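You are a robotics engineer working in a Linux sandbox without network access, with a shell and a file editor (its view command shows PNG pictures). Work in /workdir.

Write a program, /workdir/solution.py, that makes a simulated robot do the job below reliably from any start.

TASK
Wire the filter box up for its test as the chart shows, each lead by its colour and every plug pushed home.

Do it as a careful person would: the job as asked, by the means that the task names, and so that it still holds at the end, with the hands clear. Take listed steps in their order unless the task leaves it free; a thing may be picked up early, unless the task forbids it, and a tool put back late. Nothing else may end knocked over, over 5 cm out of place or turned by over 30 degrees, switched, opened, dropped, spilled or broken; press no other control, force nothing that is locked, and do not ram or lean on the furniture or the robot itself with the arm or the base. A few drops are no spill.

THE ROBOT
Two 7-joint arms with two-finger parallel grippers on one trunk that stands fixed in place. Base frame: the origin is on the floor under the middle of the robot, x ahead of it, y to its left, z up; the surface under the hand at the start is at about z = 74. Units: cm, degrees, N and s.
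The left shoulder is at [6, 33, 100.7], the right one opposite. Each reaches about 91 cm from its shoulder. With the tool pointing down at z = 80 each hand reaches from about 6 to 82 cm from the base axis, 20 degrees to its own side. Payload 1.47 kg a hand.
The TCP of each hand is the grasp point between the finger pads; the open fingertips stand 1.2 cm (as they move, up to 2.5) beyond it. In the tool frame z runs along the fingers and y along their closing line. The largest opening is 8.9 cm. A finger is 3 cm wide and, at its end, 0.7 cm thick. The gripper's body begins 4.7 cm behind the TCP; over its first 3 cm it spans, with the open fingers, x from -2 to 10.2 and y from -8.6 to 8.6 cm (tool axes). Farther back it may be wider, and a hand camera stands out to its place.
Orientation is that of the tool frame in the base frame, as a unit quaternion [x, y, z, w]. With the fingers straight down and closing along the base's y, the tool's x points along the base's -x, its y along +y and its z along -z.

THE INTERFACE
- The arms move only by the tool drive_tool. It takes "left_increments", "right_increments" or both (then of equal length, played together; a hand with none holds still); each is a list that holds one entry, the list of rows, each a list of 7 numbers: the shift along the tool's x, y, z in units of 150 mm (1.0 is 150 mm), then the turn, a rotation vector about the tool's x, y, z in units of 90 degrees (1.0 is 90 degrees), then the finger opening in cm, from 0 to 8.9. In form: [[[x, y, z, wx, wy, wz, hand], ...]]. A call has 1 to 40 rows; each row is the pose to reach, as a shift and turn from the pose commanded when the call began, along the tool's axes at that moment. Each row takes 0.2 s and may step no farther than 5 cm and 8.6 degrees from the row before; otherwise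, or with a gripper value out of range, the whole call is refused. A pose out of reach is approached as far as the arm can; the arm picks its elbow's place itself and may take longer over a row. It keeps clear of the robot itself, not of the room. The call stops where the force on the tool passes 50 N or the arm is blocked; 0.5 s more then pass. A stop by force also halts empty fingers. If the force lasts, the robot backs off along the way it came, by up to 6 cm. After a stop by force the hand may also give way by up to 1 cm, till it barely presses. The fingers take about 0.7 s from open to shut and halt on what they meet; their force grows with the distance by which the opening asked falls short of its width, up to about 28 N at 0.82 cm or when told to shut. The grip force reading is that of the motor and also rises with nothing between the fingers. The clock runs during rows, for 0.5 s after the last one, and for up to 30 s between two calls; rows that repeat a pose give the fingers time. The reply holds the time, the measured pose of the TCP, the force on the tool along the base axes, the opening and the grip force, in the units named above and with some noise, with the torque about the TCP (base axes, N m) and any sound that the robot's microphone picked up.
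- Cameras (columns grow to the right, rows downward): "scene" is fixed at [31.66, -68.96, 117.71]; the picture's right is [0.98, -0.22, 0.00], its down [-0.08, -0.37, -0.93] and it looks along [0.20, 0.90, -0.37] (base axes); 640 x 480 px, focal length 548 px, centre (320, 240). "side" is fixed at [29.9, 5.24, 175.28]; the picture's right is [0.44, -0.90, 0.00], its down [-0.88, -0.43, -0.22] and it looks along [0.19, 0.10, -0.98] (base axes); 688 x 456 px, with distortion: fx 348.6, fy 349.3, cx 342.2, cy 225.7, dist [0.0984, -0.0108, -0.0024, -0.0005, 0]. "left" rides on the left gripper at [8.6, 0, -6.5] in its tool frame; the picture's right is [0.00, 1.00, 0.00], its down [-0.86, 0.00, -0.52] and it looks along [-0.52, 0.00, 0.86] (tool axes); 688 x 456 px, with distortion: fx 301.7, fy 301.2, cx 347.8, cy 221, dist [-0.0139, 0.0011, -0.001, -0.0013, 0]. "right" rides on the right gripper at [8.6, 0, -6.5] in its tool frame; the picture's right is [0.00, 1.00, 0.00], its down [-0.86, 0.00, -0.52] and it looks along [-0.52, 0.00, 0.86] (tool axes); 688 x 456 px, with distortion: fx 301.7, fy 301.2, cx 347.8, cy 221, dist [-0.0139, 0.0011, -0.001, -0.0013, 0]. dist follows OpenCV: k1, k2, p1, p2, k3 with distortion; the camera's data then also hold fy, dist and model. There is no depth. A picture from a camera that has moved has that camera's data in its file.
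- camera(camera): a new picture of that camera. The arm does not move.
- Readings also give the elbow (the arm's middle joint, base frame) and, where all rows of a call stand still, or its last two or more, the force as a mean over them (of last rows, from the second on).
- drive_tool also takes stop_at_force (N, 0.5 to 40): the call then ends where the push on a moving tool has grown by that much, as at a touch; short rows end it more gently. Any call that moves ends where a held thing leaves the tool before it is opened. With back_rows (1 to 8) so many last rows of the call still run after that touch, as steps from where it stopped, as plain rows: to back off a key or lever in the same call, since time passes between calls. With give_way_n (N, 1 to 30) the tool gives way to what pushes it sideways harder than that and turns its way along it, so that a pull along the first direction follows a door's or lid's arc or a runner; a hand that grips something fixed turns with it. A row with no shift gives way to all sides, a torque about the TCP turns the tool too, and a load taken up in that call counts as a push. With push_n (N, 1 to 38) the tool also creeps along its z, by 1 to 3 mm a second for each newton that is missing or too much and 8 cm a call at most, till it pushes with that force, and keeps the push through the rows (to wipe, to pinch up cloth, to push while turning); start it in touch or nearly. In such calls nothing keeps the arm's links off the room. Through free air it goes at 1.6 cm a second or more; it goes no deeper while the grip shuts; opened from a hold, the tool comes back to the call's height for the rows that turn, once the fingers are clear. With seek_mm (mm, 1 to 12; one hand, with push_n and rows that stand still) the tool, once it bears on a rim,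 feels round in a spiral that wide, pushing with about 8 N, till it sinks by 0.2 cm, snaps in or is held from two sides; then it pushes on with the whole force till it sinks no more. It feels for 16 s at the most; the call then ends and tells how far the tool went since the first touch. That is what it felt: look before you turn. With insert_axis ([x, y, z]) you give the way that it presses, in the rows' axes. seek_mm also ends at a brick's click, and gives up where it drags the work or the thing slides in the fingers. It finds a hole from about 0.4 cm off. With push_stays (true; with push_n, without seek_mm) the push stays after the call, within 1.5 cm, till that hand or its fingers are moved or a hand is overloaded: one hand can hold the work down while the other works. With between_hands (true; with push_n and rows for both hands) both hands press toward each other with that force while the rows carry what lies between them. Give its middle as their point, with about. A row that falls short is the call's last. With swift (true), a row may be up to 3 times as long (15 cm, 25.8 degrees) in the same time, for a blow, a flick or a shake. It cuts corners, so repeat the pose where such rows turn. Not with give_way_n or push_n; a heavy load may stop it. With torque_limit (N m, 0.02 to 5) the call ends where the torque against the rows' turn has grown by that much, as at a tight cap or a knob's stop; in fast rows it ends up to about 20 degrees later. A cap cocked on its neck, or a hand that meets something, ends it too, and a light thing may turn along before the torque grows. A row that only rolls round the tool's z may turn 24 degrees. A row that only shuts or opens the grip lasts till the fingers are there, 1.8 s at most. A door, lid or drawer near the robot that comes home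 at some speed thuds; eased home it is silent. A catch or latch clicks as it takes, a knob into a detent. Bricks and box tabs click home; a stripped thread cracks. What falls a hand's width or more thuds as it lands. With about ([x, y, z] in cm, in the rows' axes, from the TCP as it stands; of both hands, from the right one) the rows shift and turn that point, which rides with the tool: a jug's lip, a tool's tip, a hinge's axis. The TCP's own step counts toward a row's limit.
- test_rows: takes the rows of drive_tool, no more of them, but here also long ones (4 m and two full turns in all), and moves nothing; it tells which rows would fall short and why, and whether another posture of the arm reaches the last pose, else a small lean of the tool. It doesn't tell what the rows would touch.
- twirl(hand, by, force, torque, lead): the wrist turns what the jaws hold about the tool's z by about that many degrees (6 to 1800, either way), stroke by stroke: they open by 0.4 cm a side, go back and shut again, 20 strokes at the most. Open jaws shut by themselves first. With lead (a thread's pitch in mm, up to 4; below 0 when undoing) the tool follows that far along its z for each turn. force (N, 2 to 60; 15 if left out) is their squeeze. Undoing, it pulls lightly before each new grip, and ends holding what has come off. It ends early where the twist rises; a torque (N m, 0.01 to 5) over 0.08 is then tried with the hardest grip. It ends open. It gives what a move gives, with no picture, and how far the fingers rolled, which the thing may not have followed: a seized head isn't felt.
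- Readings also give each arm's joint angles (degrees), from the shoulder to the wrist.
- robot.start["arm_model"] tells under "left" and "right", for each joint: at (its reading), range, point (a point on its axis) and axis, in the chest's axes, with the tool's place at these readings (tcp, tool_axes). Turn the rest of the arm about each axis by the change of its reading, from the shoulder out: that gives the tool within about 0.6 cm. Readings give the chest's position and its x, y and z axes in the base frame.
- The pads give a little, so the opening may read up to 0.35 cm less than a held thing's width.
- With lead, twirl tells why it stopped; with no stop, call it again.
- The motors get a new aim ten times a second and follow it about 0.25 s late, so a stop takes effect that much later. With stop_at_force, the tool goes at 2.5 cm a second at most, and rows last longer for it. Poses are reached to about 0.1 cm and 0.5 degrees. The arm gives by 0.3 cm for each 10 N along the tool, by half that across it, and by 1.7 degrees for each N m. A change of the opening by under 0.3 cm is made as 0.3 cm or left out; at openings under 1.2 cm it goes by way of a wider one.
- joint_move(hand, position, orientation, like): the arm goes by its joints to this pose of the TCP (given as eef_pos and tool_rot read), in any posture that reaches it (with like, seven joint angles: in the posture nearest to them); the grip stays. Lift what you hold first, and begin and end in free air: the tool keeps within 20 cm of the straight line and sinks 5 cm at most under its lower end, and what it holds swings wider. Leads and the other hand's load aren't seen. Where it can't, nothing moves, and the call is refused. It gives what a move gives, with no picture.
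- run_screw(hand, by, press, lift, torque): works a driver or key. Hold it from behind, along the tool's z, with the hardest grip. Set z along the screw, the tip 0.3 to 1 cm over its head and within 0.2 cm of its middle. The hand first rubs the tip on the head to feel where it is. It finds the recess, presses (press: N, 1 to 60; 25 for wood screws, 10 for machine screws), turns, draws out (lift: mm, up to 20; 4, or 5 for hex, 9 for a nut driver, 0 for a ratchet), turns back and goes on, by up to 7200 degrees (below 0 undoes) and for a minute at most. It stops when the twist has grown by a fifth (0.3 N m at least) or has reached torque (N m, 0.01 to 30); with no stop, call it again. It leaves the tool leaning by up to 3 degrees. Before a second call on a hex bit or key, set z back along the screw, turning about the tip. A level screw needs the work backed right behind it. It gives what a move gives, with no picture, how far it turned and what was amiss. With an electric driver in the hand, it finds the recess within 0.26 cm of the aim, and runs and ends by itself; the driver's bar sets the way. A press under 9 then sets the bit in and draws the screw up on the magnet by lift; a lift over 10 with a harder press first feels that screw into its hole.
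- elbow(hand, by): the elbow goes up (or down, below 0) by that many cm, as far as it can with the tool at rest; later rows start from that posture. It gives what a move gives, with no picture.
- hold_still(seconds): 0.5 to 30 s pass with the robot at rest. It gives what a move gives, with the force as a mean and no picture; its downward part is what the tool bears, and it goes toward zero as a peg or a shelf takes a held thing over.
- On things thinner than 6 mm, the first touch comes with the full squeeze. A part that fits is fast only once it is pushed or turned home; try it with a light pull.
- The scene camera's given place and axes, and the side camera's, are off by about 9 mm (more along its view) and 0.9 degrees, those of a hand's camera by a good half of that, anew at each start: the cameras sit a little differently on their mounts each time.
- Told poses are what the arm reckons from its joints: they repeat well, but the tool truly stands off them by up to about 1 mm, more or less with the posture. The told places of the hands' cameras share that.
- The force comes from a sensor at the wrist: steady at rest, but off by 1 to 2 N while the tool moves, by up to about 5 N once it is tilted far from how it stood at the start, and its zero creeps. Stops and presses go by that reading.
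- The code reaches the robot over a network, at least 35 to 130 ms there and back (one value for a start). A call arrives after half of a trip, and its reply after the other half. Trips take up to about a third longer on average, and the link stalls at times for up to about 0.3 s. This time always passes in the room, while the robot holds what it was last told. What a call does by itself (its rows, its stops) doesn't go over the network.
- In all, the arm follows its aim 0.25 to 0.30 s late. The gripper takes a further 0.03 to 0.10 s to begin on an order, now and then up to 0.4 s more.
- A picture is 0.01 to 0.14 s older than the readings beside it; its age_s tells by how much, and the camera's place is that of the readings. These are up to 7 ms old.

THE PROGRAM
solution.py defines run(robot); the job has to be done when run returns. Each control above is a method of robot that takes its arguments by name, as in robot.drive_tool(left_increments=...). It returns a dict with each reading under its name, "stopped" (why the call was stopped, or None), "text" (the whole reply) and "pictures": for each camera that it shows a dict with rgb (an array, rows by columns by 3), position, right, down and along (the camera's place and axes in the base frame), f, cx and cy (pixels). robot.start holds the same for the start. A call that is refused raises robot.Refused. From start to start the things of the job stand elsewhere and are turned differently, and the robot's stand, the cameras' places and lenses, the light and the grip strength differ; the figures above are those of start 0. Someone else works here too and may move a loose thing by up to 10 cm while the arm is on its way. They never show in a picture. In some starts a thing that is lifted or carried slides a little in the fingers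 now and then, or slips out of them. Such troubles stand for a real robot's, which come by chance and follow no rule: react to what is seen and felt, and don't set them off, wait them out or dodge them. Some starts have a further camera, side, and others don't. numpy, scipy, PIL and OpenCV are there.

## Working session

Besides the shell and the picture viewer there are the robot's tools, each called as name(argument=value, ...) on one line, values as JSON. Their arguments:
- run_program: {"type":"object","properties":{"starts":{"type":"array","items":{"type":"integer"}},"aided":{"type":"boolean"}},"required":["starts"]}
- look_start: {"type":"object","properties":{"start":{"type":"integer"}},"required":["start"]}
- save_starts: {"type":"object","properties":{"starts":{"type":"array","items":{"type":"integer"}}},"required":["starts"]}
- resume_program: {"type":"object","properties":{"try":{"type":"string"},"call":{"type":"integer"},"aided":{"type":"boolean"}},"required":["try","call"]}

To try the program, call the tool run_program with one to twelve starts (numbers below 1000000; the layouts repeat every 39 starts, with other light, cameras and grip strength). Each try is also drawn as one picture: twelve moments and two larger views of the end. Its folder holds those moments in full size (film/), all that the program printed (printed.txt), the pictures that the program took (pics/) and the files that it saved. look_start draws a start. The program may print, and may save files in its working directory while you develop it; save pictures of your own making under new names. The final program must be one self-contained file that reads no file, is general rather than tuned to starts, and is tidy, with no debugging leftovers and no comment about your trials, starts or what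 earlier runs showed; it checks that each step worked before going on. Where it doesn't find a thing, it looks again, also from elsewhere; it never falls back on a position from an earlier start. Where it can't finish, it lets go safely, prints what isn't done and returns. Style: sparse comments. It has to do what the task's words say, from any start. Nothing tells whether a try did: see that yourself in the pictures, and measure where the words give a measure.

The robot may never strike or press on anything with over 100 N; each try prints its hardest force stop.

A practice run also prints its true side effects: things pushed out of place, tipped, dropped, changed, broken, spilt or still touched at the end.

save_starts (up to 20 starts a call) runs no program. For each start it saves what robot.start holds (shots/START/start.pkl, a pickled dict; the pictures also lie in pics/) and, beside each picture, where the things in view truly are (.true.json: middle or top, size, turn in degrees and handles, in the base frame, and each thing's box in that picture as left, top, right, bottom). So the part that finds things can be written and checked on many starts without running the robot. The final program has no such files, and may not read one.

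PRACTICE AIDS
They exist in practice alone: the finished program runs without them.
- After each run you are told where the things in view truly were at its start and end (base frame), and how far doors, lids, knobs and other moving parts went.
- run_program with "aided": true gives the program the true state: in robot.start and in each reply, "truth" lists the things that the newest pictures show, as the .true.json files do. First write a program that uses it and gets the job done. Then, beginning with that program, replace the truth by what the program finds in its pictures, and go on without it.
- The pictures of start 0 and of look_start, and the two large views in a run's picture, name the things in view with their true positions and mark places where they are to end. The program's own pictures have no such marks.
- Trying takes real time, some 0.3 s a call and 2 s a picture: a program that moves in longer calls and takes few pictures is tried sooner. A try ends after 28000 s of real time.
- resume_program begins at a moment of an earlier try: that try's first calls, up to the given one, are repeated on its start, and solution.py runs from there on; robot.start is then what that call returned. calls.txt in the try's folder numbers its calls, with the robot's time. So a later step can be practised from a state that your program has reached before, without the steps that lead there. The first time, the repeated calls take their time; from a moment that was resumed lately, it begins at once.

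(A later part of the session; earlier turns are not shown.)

```bash
cd /workdir; wc -l src/* dev/*.py; cat dev/build.sh; cat src/a_head.py src/b_view.py src/c_box.py
```

```text
    43 src/a_head.py
   108 src/b_view.py
   175 src/c_box.py
   124 src/d_plug.py
   213 src/e_arm.py
   102 src/f_grip.py
   569 src/g_job.py
    21 dev/aid.py
    38 dev/base0.py
    26 dev/c1.py
    15 dev/e1.py
    46 dev/e2.py
    21 dev/e3.py
    23 dev/e4.py
    58 dev/e5.py
     4 dev/e6.py
    17 dev/e7.py
    28 dev/g1.py
    20 dev/geo.py
    82 dev/hook.py
    38 dev/kin.py
    10 dev/lib.py
     8 dev/m2.py
     8 dev/maps.py
    18 dev/mont.py
    23 dev/p1.py
    11 dev/p2.py
    26 dev/p3.py
    14 dev/p4.py
    13 dev/p5.py
    24 dev/runlog.py
     9 dev/show.py
     8 dev/t1.py
    39 dev/t2.py
    11 dev/t3.py
  1993 total
cd /workdir
if [ "$1" = final ]; then cat src/*.py | grep -v '#D$' | cat -s > /dev/null; python dev/final.py; else cat src/*.py dev/hook.py $1 > solution.py; fi
python -m py_compile solution.py && echo built
"""Wire the filter box for its test, as the chart on the bench shows. Units: cm, degrees, N."""
import itertools
from collections import Counter, namedtuple

import cv2
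import numpy as np
from scipy.optimize import least_squares
from scipy.spatial.transform import Rotation

# Sockets are given by their offset to the left of the panel's middle; shades are of panel, ring and hole.
Kind = namedtuple('Kind', 'width height sockets shades')
KINDS = {
    'supply': Kind(8, 8.5, {'9V': 0.0}, (0.55, 0.38, 0.12)),
    'filter': Kind(15, 7.5, {'9V': 4.8, 'OUT': 0.0, 'IN': -4.8}, (0.08, 0.42, 0.12)),
    'scope': Kind(19, 13.5, {'CH A': 5.6, 'CH B': 0.0, 'TRIG': -5.6}, (0.45, 0.38, 0.10)),
    'generator': Kind(16, 9.5, {'OUT': 4.0, 'SYNC': -3.0}, (0.18, 0.42, 0.10)),
}
HUES = {'red': 3, 'yellow': 48, 'green': 133, 'blue': 222}
BENCH_GUESS = 74.0
BOX_DEPTH = 12.0
SOCKET_HEIGHT = 4.2
RING_RADIUS = 0.85
PLUG_HALF = 0.7
UP = np.array([0.0, 0.0, 1.0])


def heading(yaw):
    return np.array([np.cos(np.radians(yaw)), np.sin(np.radians(yaw)), 0.0])


def frame(yaw, pitch=0.0, roll=0.0):
    """Axes with x along the heading, raised by pitch."""
    return Rotation.from_euler('ZYX', [yaw, -pitch, roll], degrees=True).as_matrix()


def wrap(angle):
    return (angle + 180.0) % 360.0 - 180.0


def pin_length(colour):
    return 1.0 if colour == 'red' else 1.4


# ---------------------------------------------------------------- pictures

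class View:
    """A hand camera's picture; mount corrects its told place (shift and turn in the camera's axes)."""

    def __init__(self, picture, mount, white=None, fingers=()):
        self.rgb = np.asarray(picture['rgb'], np.float32)
        u, _, v = np.linalg.svd(np.array([picture[k] for k in ('right', 'down', 'along')], float).T)
        self.told = u @ v, np.array(picture['position'], float)
        self.focal = np.array([picture['f'], picture.get('fy', picture['f'])], float)
        self.centre = np.array([picture['cx'], picture['cy']], float)
        self.dist = np.array(picture.get('dist', np.zeros(5)), float)
        self.white = white
        self.masks = {}
        self.remount(mount)
        self.blind = self.covered(fingers)

    def remount(self, mount):
        axes, place = self.told
        self.axes = axes @ Rotation.from_rotvec(mount[3:], degrees=True).as_matrix()
        self.place = place + axes @ mount[:3]

    def distort(self, x, y):
        k1, k2, p1, p2, k3 = self.dist
        r2 = np.minimum(x * x + y * y, 4.0)
        s = 1 + r2 * (k1 + r2 * (k2 + r2 * k3))
        return np.stack([x * s + 2 * p1 * x * y + p2 * (r2 + 2 * x * x),
                         y * s + 2 * p2 * x * y + p1 * (r2 + 2 * y * y)], -1)

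    def project(self, points):
        local = (np.asarray(points, float) - self.place) @ self.axes
        depth = np.maximum(local[..., 2], 0.5)
        x, y = np.clip(local[..., 0] / depth, -9, 9), np.clip(local[..., 1] / depth, -9, 9)
        return self.distort(x, y) * self.focal + self.centre

    def ray(self, pixel):
        seen = (np.asarray(pixel, float) - self.centre) / self.focal
        ideal = seen - (self.distort(seen[..., 0], seen[..., 1]) - seen)
        return np.concatenate([ideal, np.ones_like(ideal[..., :1])], -1) @ self.axes.T

    def hit(self, pixel, z):
        ray = self.ray(pixel)
        return self.place + ray * (z - self.place[2]) / np.minimum(ray[..., 2:], -1e-3)

    def shows(self, points, margin=6):
        pixel = self.project(points)
        return np.all((pixel > margin) & (pixel < np.array(self.rgb.shape[1::-1]) - margin), -1)

    def sees(self, points, margin=6):
        """Whether all the points are in the picture and clear of the fingers."""
        return self.shows(points, margin).all() and not self.sample(self.blind.astype(np.uint8), points[None]).any()

    def sample(self, image, points, outside=0):
        pixel = self.project(points).astype(np.float32)
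        return cv2.remap(image, pixel[..., 0], pixel[..., 1], cv2.INTER_LINEAR, borderValue=(outside,) * 4)

    def outline(self, points):
        return cv2.convexHull(self.project(points).astype(np.float32))[:, 0]

    def covered(self, solids):
        mask = np.zeros(self.rgb.shape[:2], np.uint8)
        for points in solids:
            cv2.fillConvexPoly(mask, np.round(self.outline(points)).astype(np.int32), 1)
        return mask > 0

    def mask(self, colour):
        """How far each pixel has that colour, 0 to 1, passing one half at the true edge."""
        if not self.masks:
            image = cv2.GaussianBlur(self.rgb / self.white.astype(np.float32), (0, 0), 0.6)
            hue, saturation, value = cv2.split(cv2.cvtColor(image, cv2.COLOR_RGB2HSV))
            for name, own in HUES.items():
                chroma = saturation * value * (np.abs(wrap(hue - own)) < 20)
                strong = chroma * (saturation > 0.33) * (np.abs(wrap(hue - own)) < 12) * (chroma > 0.07)
                peak = cv2.dilate(strong.astype(np.float32), np.ones((5, 5), np.uint8))
                share = np.where(peak > 0, chroma / np.maximum(peak, 1e-3), 0)
                self.masks[name] = np.clip(2 * share - 0.5, 0, 1).astype(np.float32)
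            self.shade = value
        return self.masks[colour]

    def others(self, colour):
        if (colour, 'not') not in self.masks:
            rest = np.max([self.mask(name) for name in HUES if name != colour], 0)
            self.masks[colour, 'not'] = cv2.dilate(rest, np.ones((3, 3), np.uint8))
        return self.masks[colour, 'not']

    def leads(self, plugs):
        """One layer for each colour, without those plugs; not a number where the fingers hide the view."""
        grown = (BODY + [1.5, 0, 0]) * [1.12, 1.25, 1.25] - [1.5, 0, 0]
        layers = [self.mask(colour) * ~self.covered([plug.part(grown) for plug in plugs if plug.colour == colour])
                  for colour in HUES]
        layers = cv2.dilate(np.dstack(layers), np.ones((3, 3), np.uint8))
        return np.where(self.blind[..., None], np.nan, layers).astype(np.float32)


def grid(centre, across, down, width, height, step):
    """Points on a rectangle in space, as rows by columns by 3."""
    columns, rows = (np.arange(-round(n / 2 / step), round(n / 2 / step) + 1) * step for n in (width, height))
    return centre + columns[None, :, None] * across + rows[:, None, None] * down


def block(centre, axes, xs, ys, zs):
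    return centre + np.array(list(itertools.product(xs, ys, zs))) @ axes.T


def peak_offset(before, at, after):
    return 0.5 * (before - after) / min(before - 2 * at + after, -1e-9)


# ---------------------------------------------------------------- boxes and chart

class Box:
    """An instrument; front is the middle of its panel at socket height, yaw the way a plug goes in."""

    def __init__(self, name, front, yaw):
        self.name, self.kind, self.front, self.yaw = name, KINDS[name], np.array(front, float), yaw

    def socket(self, label):
        return self.front + self.kind.sockets[label] * heading(self.yaw + 90)

    def corners(self, margin=0.0):
        half = self.kind.width / 2 + margin
        return block(self.front, frame(self.yaw), (-margin, BOX_DEPTH + margin), (-half, half),
                     (-SOCKET_HEIGHT, self.kind.height - SOCKET_HEIGHT + margin))

    def distance(self, points):
        half = np.array([BOX_DEPTH, self.kind.width, self.kind.height]) / 2
        local = (points - self.front) @ frame(self.yaw) - [half[0], 0, half[2] - SOCKET_HEIGHT]
        return np.linalg.norm(np.maximum(np.abs(local) - half, 0), axis=-1)


def find_rings(view, kind, centre, yaw, width, height, step=0.05, radius=1.05, least=0.6):
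    """Socket rings in a window of a panel's plane, as (score, pixel), best first."""
    r = np.linalg.norm(grid(np.zeros(3), heading(0), UP, 2 * radius, 2 * radius, step), axis=-1)
    blur = max(0.06, 1.2 * np.linalg.norm(centre - view.place) / view.focal[0])
    panel, ring, hole = kind.shades
    template = (hole + (ring - hole) * np.clip((r - 0.25) / blur / 2 + 0.5, 0, 1)
                + (panel - ring) * np.clip((r - RING_RADIUS) / blur / 2 + 0.5, 0, 1))
    points = grid(centre, heading(yaw + 90), UP, width + 2 * radius, height + 2 * radius, step)
    image = view.sample(view.rgb[..., 0].copy(), points)
    score = cv2.matchTemplate(image, template.astype(np.float32), cv2.TM_CCOEFF_NORMED)
    peaks = (score == cv2.dilate(score, np.ones((9, 9), np.uint8))) & (score > least)
    found, half = [], len(template) // 2
    for j, i in np.argwhere(peaks[1:-1, 1:-1]) + 1:
        point = points[j + half, i + half] + step * (peak_offset(*score[j, i - 1:i + 2]) * heading(yaw + 90)
                                                     + peak_offset(*score[j - 1:j + 2, i]) * UP)
        if view.shows(point, 12) and image[j:j + 2 * half, i:i + 2 * half].std() > 2:
            found.append((float(score[j, i]), view.project(point)))
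    return sorted(found, key=lambda ring: -ring[0])


def rings_in_area(view, kind, centre, depth, width):
    """Rings anywhere in a patch of the level of the sockets, as (score, point), best first."""
    found = []
    for ahead in np.arange(-depth / 2, depth / 2 + 1, 3.0):
        middle = centre + ahead * heading(0)
        for score, pixel in find_rings(view, kind, middle, 0, width, 5.0, step=0.1):
            point = view.hit(pixel, centre[2])
            if abs(point[0] - middle[0]) < 2.2:
                found.append((score, point))
    kept = []
    for score, point in sorted(found, key=lambda ring: -ring[0]):
        if all(np.linalg.norm(point - other) > 1.0 for _, other in kept):
            kept.append((score, point))
    return kept[:30]


def find_box(view, name, centre, depth, width, others=()):
    """The box whose full row of free sockets shows best in the area, or None."""
    kind = KINDS[name]
    rings = [(score, point) for score, point in rings_in_area(view, kind, centre, depth, width)
             if all(box.distance(point + 2 * heading(0)) > 1.5 for box in others)]
    offsets = list(kind.sockets.values())
    if len(offsets) == 1:
        return next((Box(name, point, 0.0) for score, point in rings if score > 0.75), None)
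    best, best_score = None, 0.72
    span = offsets[0] - offsets[-1]
    for (_, left), (_, right) in itertools.permutations(rings, 2):
        yaw = np.degrees(np.arctan2(right[0] - left[0], left[1] - right[1]))
        if abs(np.linalg.norm(left - right) / span - 1) > 0.1 or abs(yaw) > 30:
            continue
        places = [right + (left - right) * (offset - offsets[-1]) / span for offset in offsets]
        score = np.mean([max((s for s, p in rings if np.linalg.norm(p - place) < 0.6), default=0)
                         for place in places])
        if score > best_score:
            best, best_score = Box(name, right - (left - right) * offsets[-1] / span, yaw), score
    return best


def ring_pixels(view, box, labels, window):
    pixels = {}
    for label in labels:
        found = find_rings(view, box.kind, box.socket(label), box.yaw, window, window, least=0.75)
        if found:
            pixels[label] = found[0][1]
    return pixels


def edge_strength(view, box, front, yaw, reach=0.3):
    """Sharpness of the panel's lower and upper edge, summed, for each height off their expected place."""
    strengths = []
    for height in (-SOCKET_HEIGHT, box.kind.height - SOCKET_HEIGHT):
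        points = grid(front + height * UP, 4 * heading(yaw + 90), UP, (box.kind.width - 1) / 4, 2 * reach, 0.04)
        image = view.sample(view.rgb, points)
        slope = (image[2:] - image[:-2]) * view.shows(points).all(0)[None, :, None]
        strengths.append(np.abs(slope.mean(1)).sum(-1))
    return strengths


def panel_yaw(view, box, point, offset, span):
    """Yaw of the panel through a socket at that offset, from its lower and upper edge."""
    yaws = box.yaw + np.arange(-span, span + 0.1, 0.75)
    scores = np.array([sum(s.max() for s in edge_strength(view, box, point - offset * heading(yaw + 90), yaw))
                       for yaw in yaws])
    weights = np.maximum(scores - 0.85 * scores.max(), 0) * (np.abs(yaws - yaws[scores.argmax()]) < 4)
    return float(yaws @ weights / weights.sum()) if weights.any() else box.yaw


def measure_box(view, box, labels, window=3.0):
    """Update a box from those of its free sockets that show near their last place; returns their labels."""
    points = {label: view.hit(pixel, box.front[2]) for label, pixel in ring_pixels(view, box, labels, window).items()}
    if not points:
        return []
    offsets = np.array([box.kind.sockets[label] for label in points])
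    seen = np.array(list(points.values()))
    if len(seen) > 1:
        side = (offsets - offsets.mean()) @ seen / np.sum((offsets - offsets.mean()) ** 2)
        if abs(np.linalg.norm(side) - 1) > 0.05:
            return []
        box.yaw = np.degrees(np.arctan2(-side[0], side[1]))
    else:
        box.yaw = panel_yaw(view, box, seen[0], offsets[0], 21)
    box.front = seen.mean(0) - offsets.mean() * heading(box.yaw + 90)
    return list(points)


def calibrate(sightings, boxes, mounts):
    """Fit camera mounts, box poses and the height of the sockets to (hand, view, box, label, pixel) sightings."""
    hands, names = list(mounts), list(boxes)
    start = np.r_[np.ravel([mounts[hand] for hand in hands]),
                  np.ravel([[*boxes[name].front[:2], boxes[name].yaw] for name in names]), boxes[names[0]].front[2]]

    def errors(x):
        for k, hand in enumerate(hands):
            mounts[hand] = x[6 * k:6 * k + 6].copy()
        for k, name in enumerate(names):
            pose = x[6 * len(hands) + 3 * k:][:3]
            boxes[name].front, boxes[name].yaw = np.array([pose[0], pose[1], x[-1]]), pose[2]
        for hand, view in {(s[0], s[1]) for s in sightings}:
            view.remount(mounts[hand])
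        misses = [view.project(boxes[name].socket(label)) - pixel for _, view, name, label, pixel in sightings]
        return np.r_[np.ravel(misses), 0.4 * x[:6 * len(hands)], 0.01 * (x - start)]

    best = least_squares(errors, start, loss='soft_l1', f_scale=0.4, max_nfev=40).x
    return np.linalg.norm(errors(best)[:2 * len(sightings)].reshape(-1, 2), axis=1)


def read_chart(view, boxes):
    """Which two sockets each colour joins. The chart draws the sockets in a row, spaced as they stand."""
    sockets = sorted((box.socket(label)[1], (name, label)) for name, box in boxes.items() for label in box.kind.sockets)
    masks = {colour: np.pad(view.mask(colour) > 0.5, ((0, 0), (1, 1))).astype(int) for colour in HUES}
    count, votes = 2 * len(HUES), Counter()
    for row in range(len(view.rgb)):
        lines = sorted(((a + b - 1) / 2, colour) for colour, mask in masks.items()
                       for a, b in np.flatnonzero(np.diff(mask[row])).reshape(-1, 2) if 1 < b - a < 12)
        for first in range(len(lines) - count + 1):
            columns, colours = zip(*lines[first:first + count])
            if set(Counter(colours).values()) != {2}:
                continue
            rays = view.ray([(column, row) for column in columns])
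            drawn = rays[:, 1] / rays[:, 0]
            order = np.argsort(drawn)
            fits = []
            for used in itertools.combinations(sockets, count):
                stand = [y for y, _ in used]
                miss = np.polyval(np.polyfit(drawn[order], stand, 1), drawn[order]) - stand
                fits.append((np.sqrt(np.mean(miss ** 2)), [name for _, name in used]))
            fits.sort()
            if fits[0][0] < min(1.3, 0.8 * fits[1][0]) and np.all(rays[:, 2] / rays[:, 0] > -0.8):
                votes[tuple(zip(fits[0][1], np.array(colours)[order].tolist()))] += 1
    ranked = votes.most_common(2) + [(None, 0)] * 2
    return dict(ranked[0][0]) if ranked[0][1] >= max(4, 3 * ranked[1][1]) else None
```

```bash
cd /workdir; cat src/d_plug.py src/e_arm.py
```

```text
# ---------------------------------------------------------------- plugs

def rod(*sections):
    """Points of a round part along a plug's axis, from (distance ahead of the body's front, radius) pairs."""
    turn = np.radians(np.arange(0, 360, 30))
    return np.array([[x, r * np.cos(a), r * np.sin(a)] for x, r in sections for a in turn])


BODY = np.array([[x, y * r, z * r] for x, r in ((0, PLUG_HALF), (-2.6, PLUG_HALF), (-3.0, 0.5))
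                 for y in (-1, 1) for z in (-1, 1)])
BOOT = rod((-3.0, 0.42), (-3.8, 0.28))
STUB = rod((-3.8, 0.2), (-4.8, 0.2))
PIN = rod((0.0, 0.2), (1.4, 0.2))
CORD = rod((-4.4, 0.3), (-7.0, 0.9))


class Plug:
    """A plug; face is the middle of its body's front, and the pin points along the first of its axes."""

    def __init__(self, colour, face, axes, match=0.0):
        self.colour, self.face, self.axes, self.match = colour, np.array(face, float), axes, match
        self.yaw = np.degrees(np.arctan2(axes[1, 0], axes[0, 0]))
        self.pitch = np.degrees(np.arcsin(axes[2, 0]))
        self.middle = self.at(-1.5)

    def at(self, ahead):
        return self.face + ahead * self.axes[:, 0]

    def part(self, points):
        return self.face + points @ self.axes.T

    def moved(self, change):
        """Shifted along its own axes, then turned about its middle by yaw and pitch."""
        axes = self.axes @ frame(change[3], change[4])
        return Plug(self.colour, self.middle + self.axes @ change[:3] + 1.5 * axes[:, 0], axes)


def inside(outline, pixels):
    edges = np.roll(outline, -1, 0) - outline
    normals = edges[:, ::-1] * [1, -1] / np.maximum(np.linalg.norm(edges, axis=1, keepdims=True), 1e-6)
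    return np.clip(0.5 - (pixels @ normals.T - np.sum(normals * outline, 1)).max(1) / 2.0, 0, 1)


def silhouette(view, plug, pixels):
    body, boot, stub = (inside(view.outline(plug.part(part)), pixels) for part in (BODY, BOOT, STUB))
    if (view.place - plug.at(-3.0)) @ plug.axes[:, 0] < 0:
        return np.maximum(np.minimum(body, 1 - boot), stub)
    return np.maximum(body, np.minimum(stub, 1 - boot))


def evidence(view, plug, margin):
    """Pixels round a plug, how far they have its colour, and their weight: none where another lead may hide it."""
    outline = view.outline(plug.part(np.r_[BODY, BOOT]))
    scale = view.focal[0] / np.linalg.norm(plug.middle - view.place)
    low = np.maximum(outline.min(0) - margin * scale, 0).astype(int)
    high = np.minimum(outline.max(0) + margin * scale, view.rgb.shape[1::-1]).astype(int)
    stride = 1 if scale < 28 else 2
    rows, columns = (a.ravel() for a in np.mgrid[low[1]:high[1]:stride, low[0]:high[0]:stride])
    weight = np.clip(1 - 2 * view.others(plug.colour)[rows, columns], 0, 1)
    return np.c_[columns, rows].astype(float), view.mask(plug.colour)[rows, columns], weight


def fit_plug(view, plug, spread, held=False):
    """Fit a plug's outline to its colour. spread: how far it may be off along x, y, z, in yaw and in pitch."""
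    spread = np.array(spread, float)
    free = np.flatnonzero(spread)
    unit = np.array([1, 1, 1, 30, 30.0])
    x = np.zeros(5)
    for _ in range(2):
        near = plug.moved(x * unit)
        pixels, seen, weight = evidence(view, near, 0.5)
        if seen.sum() < 20:
            return Plug(plug.colour, plug.face, plug.axes)
        weight = np.maximum(weight, held) * (inside(view.outline(near.part(CORD)), pixels) < 0.5)
        noise = 0.25 * np.sqrt(np.sqrt(seen.sum()))

        def errors(values):
            x[free] = values
            misses = weight * (silhouette(view, plug.moved(x * unit), pixels) - seen)
            return np.r_[misses / noise, (x * unit)[free] / spread[free]]

        def slopes(values):
            base = errors(values)
            return np.array([(errors(values + 0.02 * step) - base) / 0.02 for step in np.eye(len(free))]).T

        x[free] = least_squares(errors, x[free].copy(), slopes, max_nfev=14, xtol=1e-3, ftol=1e-3).x
    plug = plug.moved(x * unit)
    model = silhouette(view, plug, pixels)
    near = inside(view.outline(plug.part((BODY + [1.5, 0, 0]) * [1.25, 1.5, 1.5] - [1.5, 0, 0])), pixels)
    plug.match = float(weight @ np.minimum(model, seen) / max(weight @ np.maximum(model, seen * near), 0.6 * model.sum(), 1))
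    return plug


def boot_darkness(view, plug):
    line = plug.at(-3.2)[None, None] + np.array([0, -0.15, -0.3])[None, :, None] * plug.axes[:, 0] + 0.1 * UP
    ahead = plug.at(0.4) + np.array([-0.5, 0.5])[None, :, None] * plug.axes[:, 1] + 0.3 * UP
    return 1 - float(np.median(view.sample(view.shade, line)) / max(view.sample(view.shade, ahead).max(), 1e-3))


def find_plugs(view, colour, centre, depth, width, hidden, least):
    """Plugs of a colour that lie on the bench in an area; hidden marks pixels to leave out."""
    points = grid(centre, heading(90), heading(0), width + 4, depth + 4, 0.1)
    own, other = (cv2.GaussianBlur(view.sample(mask * ~hidden, points), (0, 0), 5.5)
                  for mask in (view.mask(colour), view.others(colour)))
    dense = cv2.GaussianBlur((own + 0.7 * other) * np.minimum(own / 0.35, 1), (0, 0), 3)
    tops = (dense == cv2.dilate(dense, np.ones((15, 15), np.uint8))) & (dense > 0.55)
    peaks = np.argwhere(tops[20:-20, 20:-20]) + 20
    plugs = []
    for row, column in sorted(peaks, key=lambda peak: -dense[tuple(peak)])[:6]:
        middle = points[row, column]
        if not view.shows(middle, 14) or any(np.linalg.norm(middle - plug.middle) < 1.6 for plug in plugs):
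            continue
        guesses = [Plug(colour, middle + 1.45 * heading(yaw), frame(yaw)) for yaw in range(0, 360, 15)]
        pixels, seen, weight = evidence(view, guesses[0].moved([1, 0, 0, 0, 0]), 2.5)
        pixels, seen, weight = pixels[::3], seen[::3], weight[::3]
        first = min(guesses, key=lambda plug: weight @ (silhouette(view, plug, pixels) - seen) ** 2)
        fits = [fit_plug(view, first.moved([0, 0, 0, turn, 0]), (2, 2, 0, 60, 0)) for turn in (0, 180)]
        best = max(fits, key=lambda plug: plug.match + 0.3 * boot_darkness(view, plug))
        whole = view.shows(best.part(BODY), 2).all()
        if best.match > least and whole and all(np.linalg.norm(best.middle - plug.middle) > 1.2 for plug in plugs):
            plugs.append(best)
    return plugs


# ---------------------------------------------------------------- arms

Pose = namedtuple('Pose', 'position axes')
FINGER_REACH = 2.45
TILT = 15.0
TRAVEL_HEIGHT = 22.0


class Trouble(Exception):
    pass


def tool_axes(yaw, tilt=TILT, roll=0.0):
    """Fingers down and closing across the heading, their tips swung forward by tilt."""
    return frame(yaw, tilt, roll) * [-1, 1, -1]


def tip_pose(tip, axes):
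    return Pose(tip - FINGER_REACH * axes[:, 2], axes)


def shifted(pose, by):
    return Pose(pose.position + by, pose.axes)


def raised(pose, z):
    return shifted(pose, max(z - pose.position[2], 0) * UP)


def between(poses, step, turn):
    """The poses after the first, joined by short straight steps."""
    steps = []
    for a, b in zip(poses, poses[1:]):
        twist = Rotation.from_matrix(a.axes.T @ b.axes).as_rotvec()
        count = int(max(np.linalg.norm(b.position - a.position) / step, np.degrees(np.linalg.norm(twist)) / turn)) + 1
        for share in np.arange(1, count + 1) / count:
            steps.append(Pose(a.position + share * (b.position - a.position),
                              a.axes @ Rotation.from_rotvec(share * twist).as_matrix()))
    return steps


class Arm:
    """Predicts, for many postures at once, how an arm follows a path with the least joint motion."""

    def __init__(self, model, chest, chest_axes, side):
        self.zero, self.limits = np.array(model['at']), np.array(model['range']).T
        self.axis = np.array(model['axis']) @ chest_axes
        self.axis /= np.linalg.norm(self.axis, axis=1, keepdims=True)
        self.point = np.array(model['point']) @ chest_axes + chest
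        self.tool = Pose(np.array(model['tcp']) @ chest_axes + chest, (np.array(model['tool_axes']) @ chest_axes).T)
        self.side = side
        self.elbow_room = np.inf

    def forward(self, joints):
        turn, shift = np.tile(np.eye(3), (len(joints), 1, 1)), np.zeros((len(joints), 3))
        axes, points = [], []
        for axis, point, angle in zip(self.axis, self.point, np.radians(joints - self.zero).T):
            axes.append(turn @ axis)
            points.append(turn @ point + shift)
            turn = turn @ Rotation.from_rotvec(angle[:, None] * axis).as_matrix()
            shift = points[-1] - turn @ point
        return turn @ self.tool.position + shift, turn @ self.tool.axes, np.stack(axes, 1), np.stack(points, 1)

    def approach(self, joints, pose, rounds, limited=True):
        for k in range(rounds + 1):
            position, turn, axes, points = self.forward(joints)
            miss = np.c_[(pose.position - position) / 100,
                         Rotation.from_matrix(pose.axes @ turn.transpose(0, 2, 1)).as_rotvec()]
            if k == rounds:
                return joints, np.linalg.norm(miss * [100, 100, 100, 20, 20, 20], axis=1), points[:, 3]
            slopes = np.concatenate([np.cross(axes, position[:, None] - points) / 100, axes], 2)
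            for _ in range(2):
                change = np.degrees(slopes @ np.linalg.solve(slopes.transpose(0, 2, 1) @ slopes + 1e-5 * np.eye(6),
                                                             miss[..., None]))[..., 0]
                if limited:
                    slopes = slopes * (np.clip(joints + change, *self.limits) == joints + change)[..., None]
            joints = joints + change * np.minimum(1, 25 / (np.abs(change).max(1, keepdims=True) + 1e-9))
            if limited:
                joints = np.clip(joints, *self.limits)

    def strain(self, joints, elbow):
        """Zero for an easy posture; grows near joint limits and with the elbow low, far in or near the wall."""
        margin = np.minimum(joints - self.limits[0], self.limits[1] - joints).min(1)
        out = self.side * elbow[:, 1]
        return (np.maximum(12 - margin, 0) / 8 + np.maximum(out - self.elbow_room, 0) * 2
                + np.maximum(14 - out, 0) / 3 + np.maximum(self.point[0, 2] + 18 - elbow[:, 2], 0) / 4)

    def path_cost(self, joints, poses):
        cost = np.zeros(len(joints))
        for pose in between(poses, 5.0, 12.0):
            joints, miss, elbow = self.approach(joints, pose, 3)
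            cost = np.maximum(cost, self.strain(joints, elbow) + 100 * (miss > 0.3))
        return cost

    def postures(self, joints, pose):
        seeds = joints + np.arange(-150, 151, 10)[:, None] * np.array([1, 0, -0.8, 0, 0, 0, 0])
        found, miss, _ = self.approach(seeds, pose, 18, limited=False)
        found[:, ::2] = wrap(found[:, ::2])
        usable = (miss < 0.1) & np.all(np.clip(found, *self.limits) == found, 1) & (np.abs(found[:, 4]) < 100)
        return found[usable & (np.abs(found[:, 0]) < 115)]

    def best_posture(self, joints, poses):
        """The cost of a path from its best first posture, and that posture."""
        options = self.postures(joints, poses[0])
        if not len(options):
            return np.inf, None
        costs = self.path_cost(options, poses[:1] + poses) + np.abs(options - joints).max(1) / 600
        for share in (0.25, 0.5, 0.75):
            elbow = self.forward(joints + share * (options - joints))[3][:, 3]
            room = max(self.elbow_room, self.side * self.forward(joints[None])[3][0, 3, 1])
            costs += np.maximum(self.side * elbow[:, 1] - room, 0)
        return costs.min(), options[costs.argmin()]


class Hand:
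    def __init__(self, robot, name, readings):
        self.robot, self.name, self.readings = robot, name, readings
        self.side = 1 if name == 'left' else -1
        self.arm = Arm(robot.start['arm_model'][name], np.array(readings['chest position']),
                       np.array(readings['chest axes']), self.side)
        self.opening = min(self.width, 8.9)
        self.mount, self.white = np.zeros(6), None
        self.high = BENCH_GUESS + TRAVEL_HEIGHT
        self.heard = ''

    @property
    def pose(self):
        return Pose(np.array(self.readings[self.name + '_eef_pos'], float),
                    Rotation.from_quat(self.readings[self.name + '_tool_rot']).as_matrix())

    @property
    def joints(self):
        return np.array(self.readings[self.name + '_joint angles'], float)

    @property
    def force(self):
        return np.array(self.readings[self.name + '_ft_force'], float)

    @property
    def width(self):
        return float(self.readings[self.name + '_grip_width'])

    def fingers(self):
        inner = self.width / 2 - 0.1
        return [block(*self.pose, (-1.6, 1.6), (side * inner, side * (inner + thick)), heights)
                for side in (-1, 1) for thick, heights in ((1.5, (-1.4, 2.55)), (2.6, (-2.6, -1.2)), (4.0, (-4.5, -2.6)))]

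    def look(self):
        return View(self.robot.camera(camera=self.name)['pictures'][self.name], self.mount, self.white, self.fingers())

    def take(self, reply):
        self.readings.update(reply)
        self.heard += ' '.join(line for line in reply['text'].splitlines() if line.startswith('heard'))
        trace(self, reply)  #D
        return reply['stopped']

    def rows(self, poses):
        now = self.pose
        return [[*((pose.position - now.position) @ now.axes / 15).tolist(),
                 *(Rotation.from_matrix(now.axes.T @ pose.axes).as_rotvec(degrees=True) / 90).tolist(),
                 self.opening] for pose in poses]

    def drive(self, rows, **options):
        return self.take(self.robot.drive_tool(**{self.name + '_increments': [rows]}, **options))

    def stay(self, count, opening=None, **options):
        self.opening = self.opening if opening is None else opening
        return self.drive([[0.0] * 6 + [self.opening]] * count, **options)

    def move(self, *poses, step=4.0, opening=None, **options):
        """Go through the poses in straight lines; tells whether the last was reached."""
        self.opening = self.opening if opening is None else opening
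        steps = between([self.pose, *poses], step, 7.0)
        for first in range(0, len(steps), 38):
            if self.drive(self.rows(steps[first:first + 38]), **options):
                return False
            if not self.near(steps[first:first + 38][-1], 0.6):
                return False
        return True

    def near(self, pose, within):
        now = self.pose
        return (np.linalg.norm(now.position - pose.position) < within
                and Rotation.from_matrix(now.axes.T @ pose.axes).magnitude() < within / 10)

    def cost(self, poses):
        return self.arm.best_posture(self.joints, [raised(poses[0], self.high), *poses])[0]

    def travel(self, pose, then=(), opening=None, direct=False):
        """Go to a pose, over the top unless direct, in a posture that also suits the poses to follow."""
        lift, over = raised(self.pose, self.high), raised(pose, self.high)
        route = [pose] if direct else [lift, over, pose]
        as_it_is = self.arm.path_cost(self.joints[None], [self.pose, *route, *then])[0]
        if as_it_is > 0.8:
            cost, posture = self.arm.best_posture(self.joints, [over, pose, *then])
            note('travel', self.name, pose.position.round(), 'as is %.1f best %.1f' % (as_it_is, cost), posture)  #D
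            if cost < as_it_is - 0.3:
                if not self.near(lift, 0.5):
                    self.move(lift, opening=opening)
                try:
                    self.take(self.robot.joint_move(
                        hand=self.name, position=over.position.tolist(), like=posture.tolist(),
                        orientation=Rotation.from_matrix(over.axes).as_quat().tolist()))
                    route = [over, pose]
                except self.robot.Refused:
                    note('joint_move refused')  #D
                    if as_it_is > 4:
                        return False
            elif as_it_is > 6:
                return False
        return self.move(*route, opening=opening)
```

```bash
cd /workdir; cat src/f_grip.py; cat dev/hook.py
```

```text
# ---------------------------------------------------------------- choosing a grip

# behind: from the plug's face back to the fingertips' middle. A firm grip is one to plug in with.
Grip = namedtuple('Grip', 'cost pose yaw opening behind firm')
GRIP_BEHIND_FACE = 1.9
OPEN = 2.8
RAISED = 1.55


def patch(length, width):
    return grid(np.zeros(3), heading(0), heading(90), length, width, 0.35).reshape(-1, 3)


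def closeness(distance, margin):
    return np.clip(1 - distance / margin, 0, 1) ** 2


class Surroundings:
    """What lies round a loose plug, as maps of the distance to it, seen down the slant of the fingers."""
    SIZE, STEP = 26.0, 0.125

    def __init__(self, plug, others, views, bench, hanging):
        self.plug, self.bench = plug, bench
        self.centre, self.axes = np.r_[plug.middle[:2], bench], frame(plug.yaw)
        self.slant = UP - np.tan(np.radians(TILT)) * self.axes[:, 0]
        floor = grid(self.centre, self.axes[:, 1], self.axes[:, 0], self.SIZE, self.SIZE, self.STEP)
        maps = {name: np.zeros(floor.shape[:2], np.uint8) for name in ('own', 'plugs', 'cord', 'leads', 'raised')}
        for name, thing in [('own', plug)] + [('plugs', other) for other in others]:
            for part in (BODY, BOOT, STUB, PIN):
                points = thing.part(part)
                points = points - (points[:, 2:] - bench) * UP - (thing.middle[2] - bench - PLUG_HALF) * (self.slant - UP)
                cv2.fillConvexPoly(maps[name], cv2.convexHull(np.round(8 * self.cells(points)).astype(np.int32)), 1, shift=3)
        leads = [view.leads([plug] + [other for other in others if other.middle[2] < bench + 2]) for view in views]
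        for height in np.arange(0.25, 6.0, 0.27) if views else ():
            points = floor + height * self.slant
            hull = np.fmin.reduce([view.sample(image, points, np.nan) for view, image in zip(views, leads)])
            for colour, layer in zip(HUES, np.moveaxis(hull > 0.4, -1, 0)):
                own = colour == plug.colour
                if height < 2.0 or colour in hanging:
                    maps['cord' if own else 'leads'] |= layer & (height < 1.0 or not own)
                    maps['raised'] |= layer & (height > RAISED + 0.6 * own)
        self.maps = {name: self.STEP * cv2.distanceTransform(1 - image, cv2.DIST_L2, 5).clip(0, 1e3)
                     for name, image in maps.items()}

    def cells(self, points):
        return ((points - self.centre) @ self.axes)[..., 1::-1] / self.STEP + round(self.SIZE / 2 / self.STEP)

    def gap(self, name, points):
        """The least distance from each row of points to a kind of thing."""
        cells = self.cells(points).astype(np.float32)
        return cv2.remap(self.maps[name], cells[..., 0], cells[..., 1], cv2.INTER_LINEAR,
                         borderMode=cv2.BORDER_REPLICATE).min(1)

    @staticmethod
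    def fingertips(tips, yaw, opening):
        side = (opening / 2 + 0.35) * heading(90)
        return tips[:, None] + np.r_[patch(2.8, 0.7) + side, patch(2.8, 0.7) - side] @ frame(yaw).T

    def grips(self, missed):
        """Ways to take the plug, best first; missed are the grips that have failed."""
        behinds, asides = (a.ravel() for a in np.meshgrid(
            [-0.5, 0.0, 0.5, 1.0, 1.4, GRIP_BEHIND_FACE, 2.3, 2.7, 3.3, 3.8, 4.8, 5.5, 6.3], [-0.8, -0.4, -0.2, 0, 0.2, 0.4, 0.8]))
        thin = behinds > 4.2
        grips = []
        for turn, opening in itertools.product((0, -12, 12, -25, 25, -40, 40), (1.5, 2.0, 2.4, OPEN, 3.5, 4.5)):
            yaw = self.plug.yaw + turn
            tips = self.centre + (1.5 - behinds[:, None]) * self.axes[:, 0] + asides[:, None] * heading(yaw + 90)
            fingers = self.fingertips(tips, yaw, opening)
            jaws = tips[:, None] + patch(2.8, opening) @ frame(yaw).T
            own, plugs, raised = (self.gap(name, fingers) for name in ('own', 'plugs', 'raised'))
            under = closeness(np.minimum(self.gap('leads', fingers), self.gap('cord', fingers)), 0.3)
            pinched, trapped, beside = (self.gap(name, jaws) < 0.1 for name in ('plugs', 'raised', 'leads'))
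            covered = self.gap('raised', (self.centre + patch(3.5, 1.4) @ self.axes.T + 1.5 * self.axes[:, 0])[None]) < 0.1
            firm = (behinds > 1.7) & (behinds < 2.8) & ~(pinched | trapped | covered) & (raised > 0.1)
            costs = (4 * closeness(own, 0.55) + 4 * closeness(plugs, 0.55) + 4 * (plugs < 0.03) + 3 * closeness(raised, 0.45)
                     + 2.5 * pinched + 1.2 * trapped + under * np.where(thin, 2, 0.3) + beside * np.where(thin, 2, 0.1)
                     + 1.0 * ~firm + 0.4 * thin + 0.15 * np.abs(behinds - GRIP_BEHIND_FACE) + 0.3 * np.abs(asides)
                     + abs(turn) / 60 + 0.1 * abs(opening - OPEN))
            for old in missed:
                before = self.fingertips((old.pose.position + FINGER_REACH * old.pose.axes[:, 2])[None], old.yaw, old.opening)
                costs += 2 * np.exp(-np.mean(np.sum((fingers - before)[..., :2] ** 2, -1), 1) / 0.6)
            heights = np.where(thin, 0.52, np.where(beside | (under > 0), 0.87, 0.62))
            for k in np.flatnonzero((own > 0.1) & (np.abs(asides) < opening / 2 - 0.5)):
                grips.append(Grip(costs[k], tip_pose(tips[k] + heights[k] * UP, tool_axes(yaw)), yaw, opening, behinds[k], firm[k]))
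        return sorted(grips, key=lambda grip: grip.cost)

    def drags(self, grip, towards):
        """Shifts along the bench that would leave the plug in the open, best first."""
        shifts = np.array([length * heading(way) for length in (3, 4.5, 6, 8) for way in range(0, 360, 20)])
        tip = (grip.pose.position + FINGER_REACH * grip.pose.axes[:, 2]) * [1, 1, 0] + self.bench * UP
        zone = (self.centre + shifts)[:, None] + patch(5.5, 3.5) @ self.axes.T
        costs = 0.03 * np.linalg.norm(shifts, axis=1) + 0.04 * np.linalg.norm((self.centre + shifts - towards)[:, :2], axis=1)
        for name, weight in (('plugs', 2.0), ('raised', 2.5), ('leads', 0.7)):
            costs += weight * closeness(self.gap(name, zone), 2.5)
        for share in np.linspace(0.2, 1, 5):
            fingers = self.fingertips(tip + share * shifts, grip.yaw, 2 * PLUG_HALF)
            body = (self.centre + share * shifts)[:, None] + patch(3.0, 1.4) @ self.axes.T
            costs += 0.8 * closeness(self.gap('raised', fingers), 0.6)
            costs += 0.6 * closeness(np.minimum(self.gap('plugs', fingers), self.gap('plugs', body)), 0.4)
        return sorted(zip(costs, shifts), key=lambda drag: drag[0])




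# ---- development hooks
import pickle as _pk, time as _tm, traceback as _tb
_L = {'pics': [], 'truth': None, 'clock': 0}
np.set_printoptions(precision=2, suppress=True, linewidth=200, legacy='1.25')
_TN={'supply':'power unit','filter':'filter box','scope':'oscilloscope','generator':'signal generator'}
_out = []
def note(*a):
    _out.append(' '.join(str(x) for x in ('[%d|%d]' % (_L['clock'], len(_L['pics']) - 1), *a)))
    with open('notes.txt', 'a') as f: f.write(_out[-1] + '\n')
def note_socket(key, seated, match, gap, aside): note('sock', key, seated, 'm%.2f gap %.2f aside %.2f' % (match, gap, aside))
def note_grip(S, g):
    note('grip c%.1f turn %d open %.1f behind %.1f firm %s' % (g.cost, g.yaw - S.plug.yaw, g.opening, g.behind, g.firm))
    if g.cost > 0.3:
        im = np.full(S.maps['own'].shape + (3,), 255, np.uint8)
        for n, c in (('leads', (200, 200, 120)), ('cord', (120, 220, 120)), ('raised', (0, 0, 255)), ('plugs', (90, 90, 90)), ('own', (0, 140, 0))):
            im[S.maps[n] < 0.01] = c
        im = cv2.resize(im, (456, 456), interpolation=0); k = 456 / len(S.maps['own'])
        tip = g.pose.position + FINGER_REACH * g.pose.axes[:, 2]
        for c in S.cells(S.fingertips(tip[None], g.yaw, g.opening)[0]): cv2.circle(im, tuple(int(k * (v + 0.5)) for v in c), 1, (255, 0, 0), -1)
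        cv2.imwrite('map%d.png' % (len(_L['pics']) - 1), im)
def trace(hand, reply):
    _L['clock'] = reply['clock']
    x = [l[:170] for l in reply['text'].split('\n') if not l.startswith(('left_', 'right_', 'left j', 'right j', 'chest', 'clock')) and l.strip() and not l.startswith(('heard: snap', 'stopped in row')) or 'stopped' in l and 'as much as was asked' not in l]
    if hand.name == 'left' and reply['left_elbow'][1] > hand.arm.elbow_room + 1: x.append('ELBOW %.1f > %.1f' % (reply['left_elbow'][1], hand.arm.elbow_room))
    if x: note('  >', hand.name[0], ' / '.join(x))
def _tplugs(col):
    out = []
    for t in _L['truth'] or []:
        if t['name'] == col + ' plug' and 'yaw' in t:
            ax = frame(t['yaw'] + 90); p = Plug(col, np.array(t['centre']) + (1.4 if col == 'red' else 1.2) * ax[:, 0], ax); p.tilt = t.get('tilt'); out.append(p)
    return out
def _cmp(p):
    T = _tplugs(p.colour)
    if not T: return ''
    t = min(T, key=lambda t: np.linalg.norm(t.middle - p.middle))
    return 'err %s %d tilt %s' % (((p.face - t.face) @ t.axes).round(2), wrap(p.yaw - t.yaw), t.tilt)
def note_plug(tag, p):
    note(tag, None) if p is None else note(tag, p.face.round(2), 'y%d p%.1f m%.2f' % (p.yaw, p.pitch, p.match), _cmp(p))
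def note_loose(job):
    note('loose', ' '.join('%s(%.0f,%.0f,%d)' % (c[0], *p.face[:2], p.yaw) for c in HUES for p in job.loose[c]))
def note_boxes(job, only=None):
    for n, b in job.boxes.items():
        if only not in (None, n): continue
        e = ''
        for t in _L['truth'] or []:
            if t['name'] == _TN[n]:
                yaw = t['yaw'] + 90; f = np.array(t['centre']) - (6.0 if t['size'][1] < 12.5 else 5.55) * heading(yaw)
                e = 'err %s %.1f' % ((b.front - f)[:2].round(2), b.yaw - yaw)
        note('box', n, b.front.round(2), round(b.yaw, 1), e)
_look = Hand.look
def _look2(self):
    r = self.robot.camera(camera=self.name); p = dict(r['pictures'][self.name])
    _L['truth'] = r.get('truth')
    for t in _L['truth'] or []:
        if 'lead' in t['name'] and 'centre' in t:
            o = _L.setdefault('was', {}).get(t['name'])
            if o and np.linalg.norm(np.subtract(o['centre'], t['centre'])) > 2.0 and t['name'].split()[0] != _L.get('colour'):
                note('TRUTH lead', t['name'], np.subtract(t['centre'], o['centre']).round(1))
            _L['was'][t['name']] = t
        if 'plug' not in t['name'] and 'lead' not in t['name'] and 'centre' in t:
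            o = _L.setdefault('was', {}).get(t['name'])
            if o and (np.linalg.norm(np.subtract(o['centre'], t['centre'])) > 0.35 or abs(o.get('yaw', 0) - t.get('yaw', 0)) > 1.5):
                note('TRUTH moved', t['name'], np.subtract(t['centre'], o['centre']).round(1), o.get('yaw'), t.get('yaw'))
            _L['was'][t['name']] = t
    v = View(p, self.mount, self.white, self.fingers())
    p.pop('rgb'); p.update(cam=self.name, truth=_L['truth'], pose=tuple(self.pose), mount=self.mount, white=self.white, w=self.width)
    _L['pics'].append(p)
    return v
Hand.look = _look2
_connect = Job.connect
def _connect2(self, plug, key):
    _L['colour'] = plug.colour
    return _connect(self, plug, key)
Job.connect = _connect2
_run = run
def run(robot):
    t0 = _tm.time()
    try: _run(robot)
    except Exception: note(_tb.format_exc()); print(_tb.format_exc()[-600:])
    _pk.dump(_L['pics'], open('log.pkl', 'wb')); print('END real %d' % (_tm.time() - t0), {w: sum(w in l for l in _out) for w in ('==', 'drag ', 'left the tool', 'TRUTH moved', 'pop', 'press gap', 'no hole', 'put back') if any(w in l for l in _out)})
```

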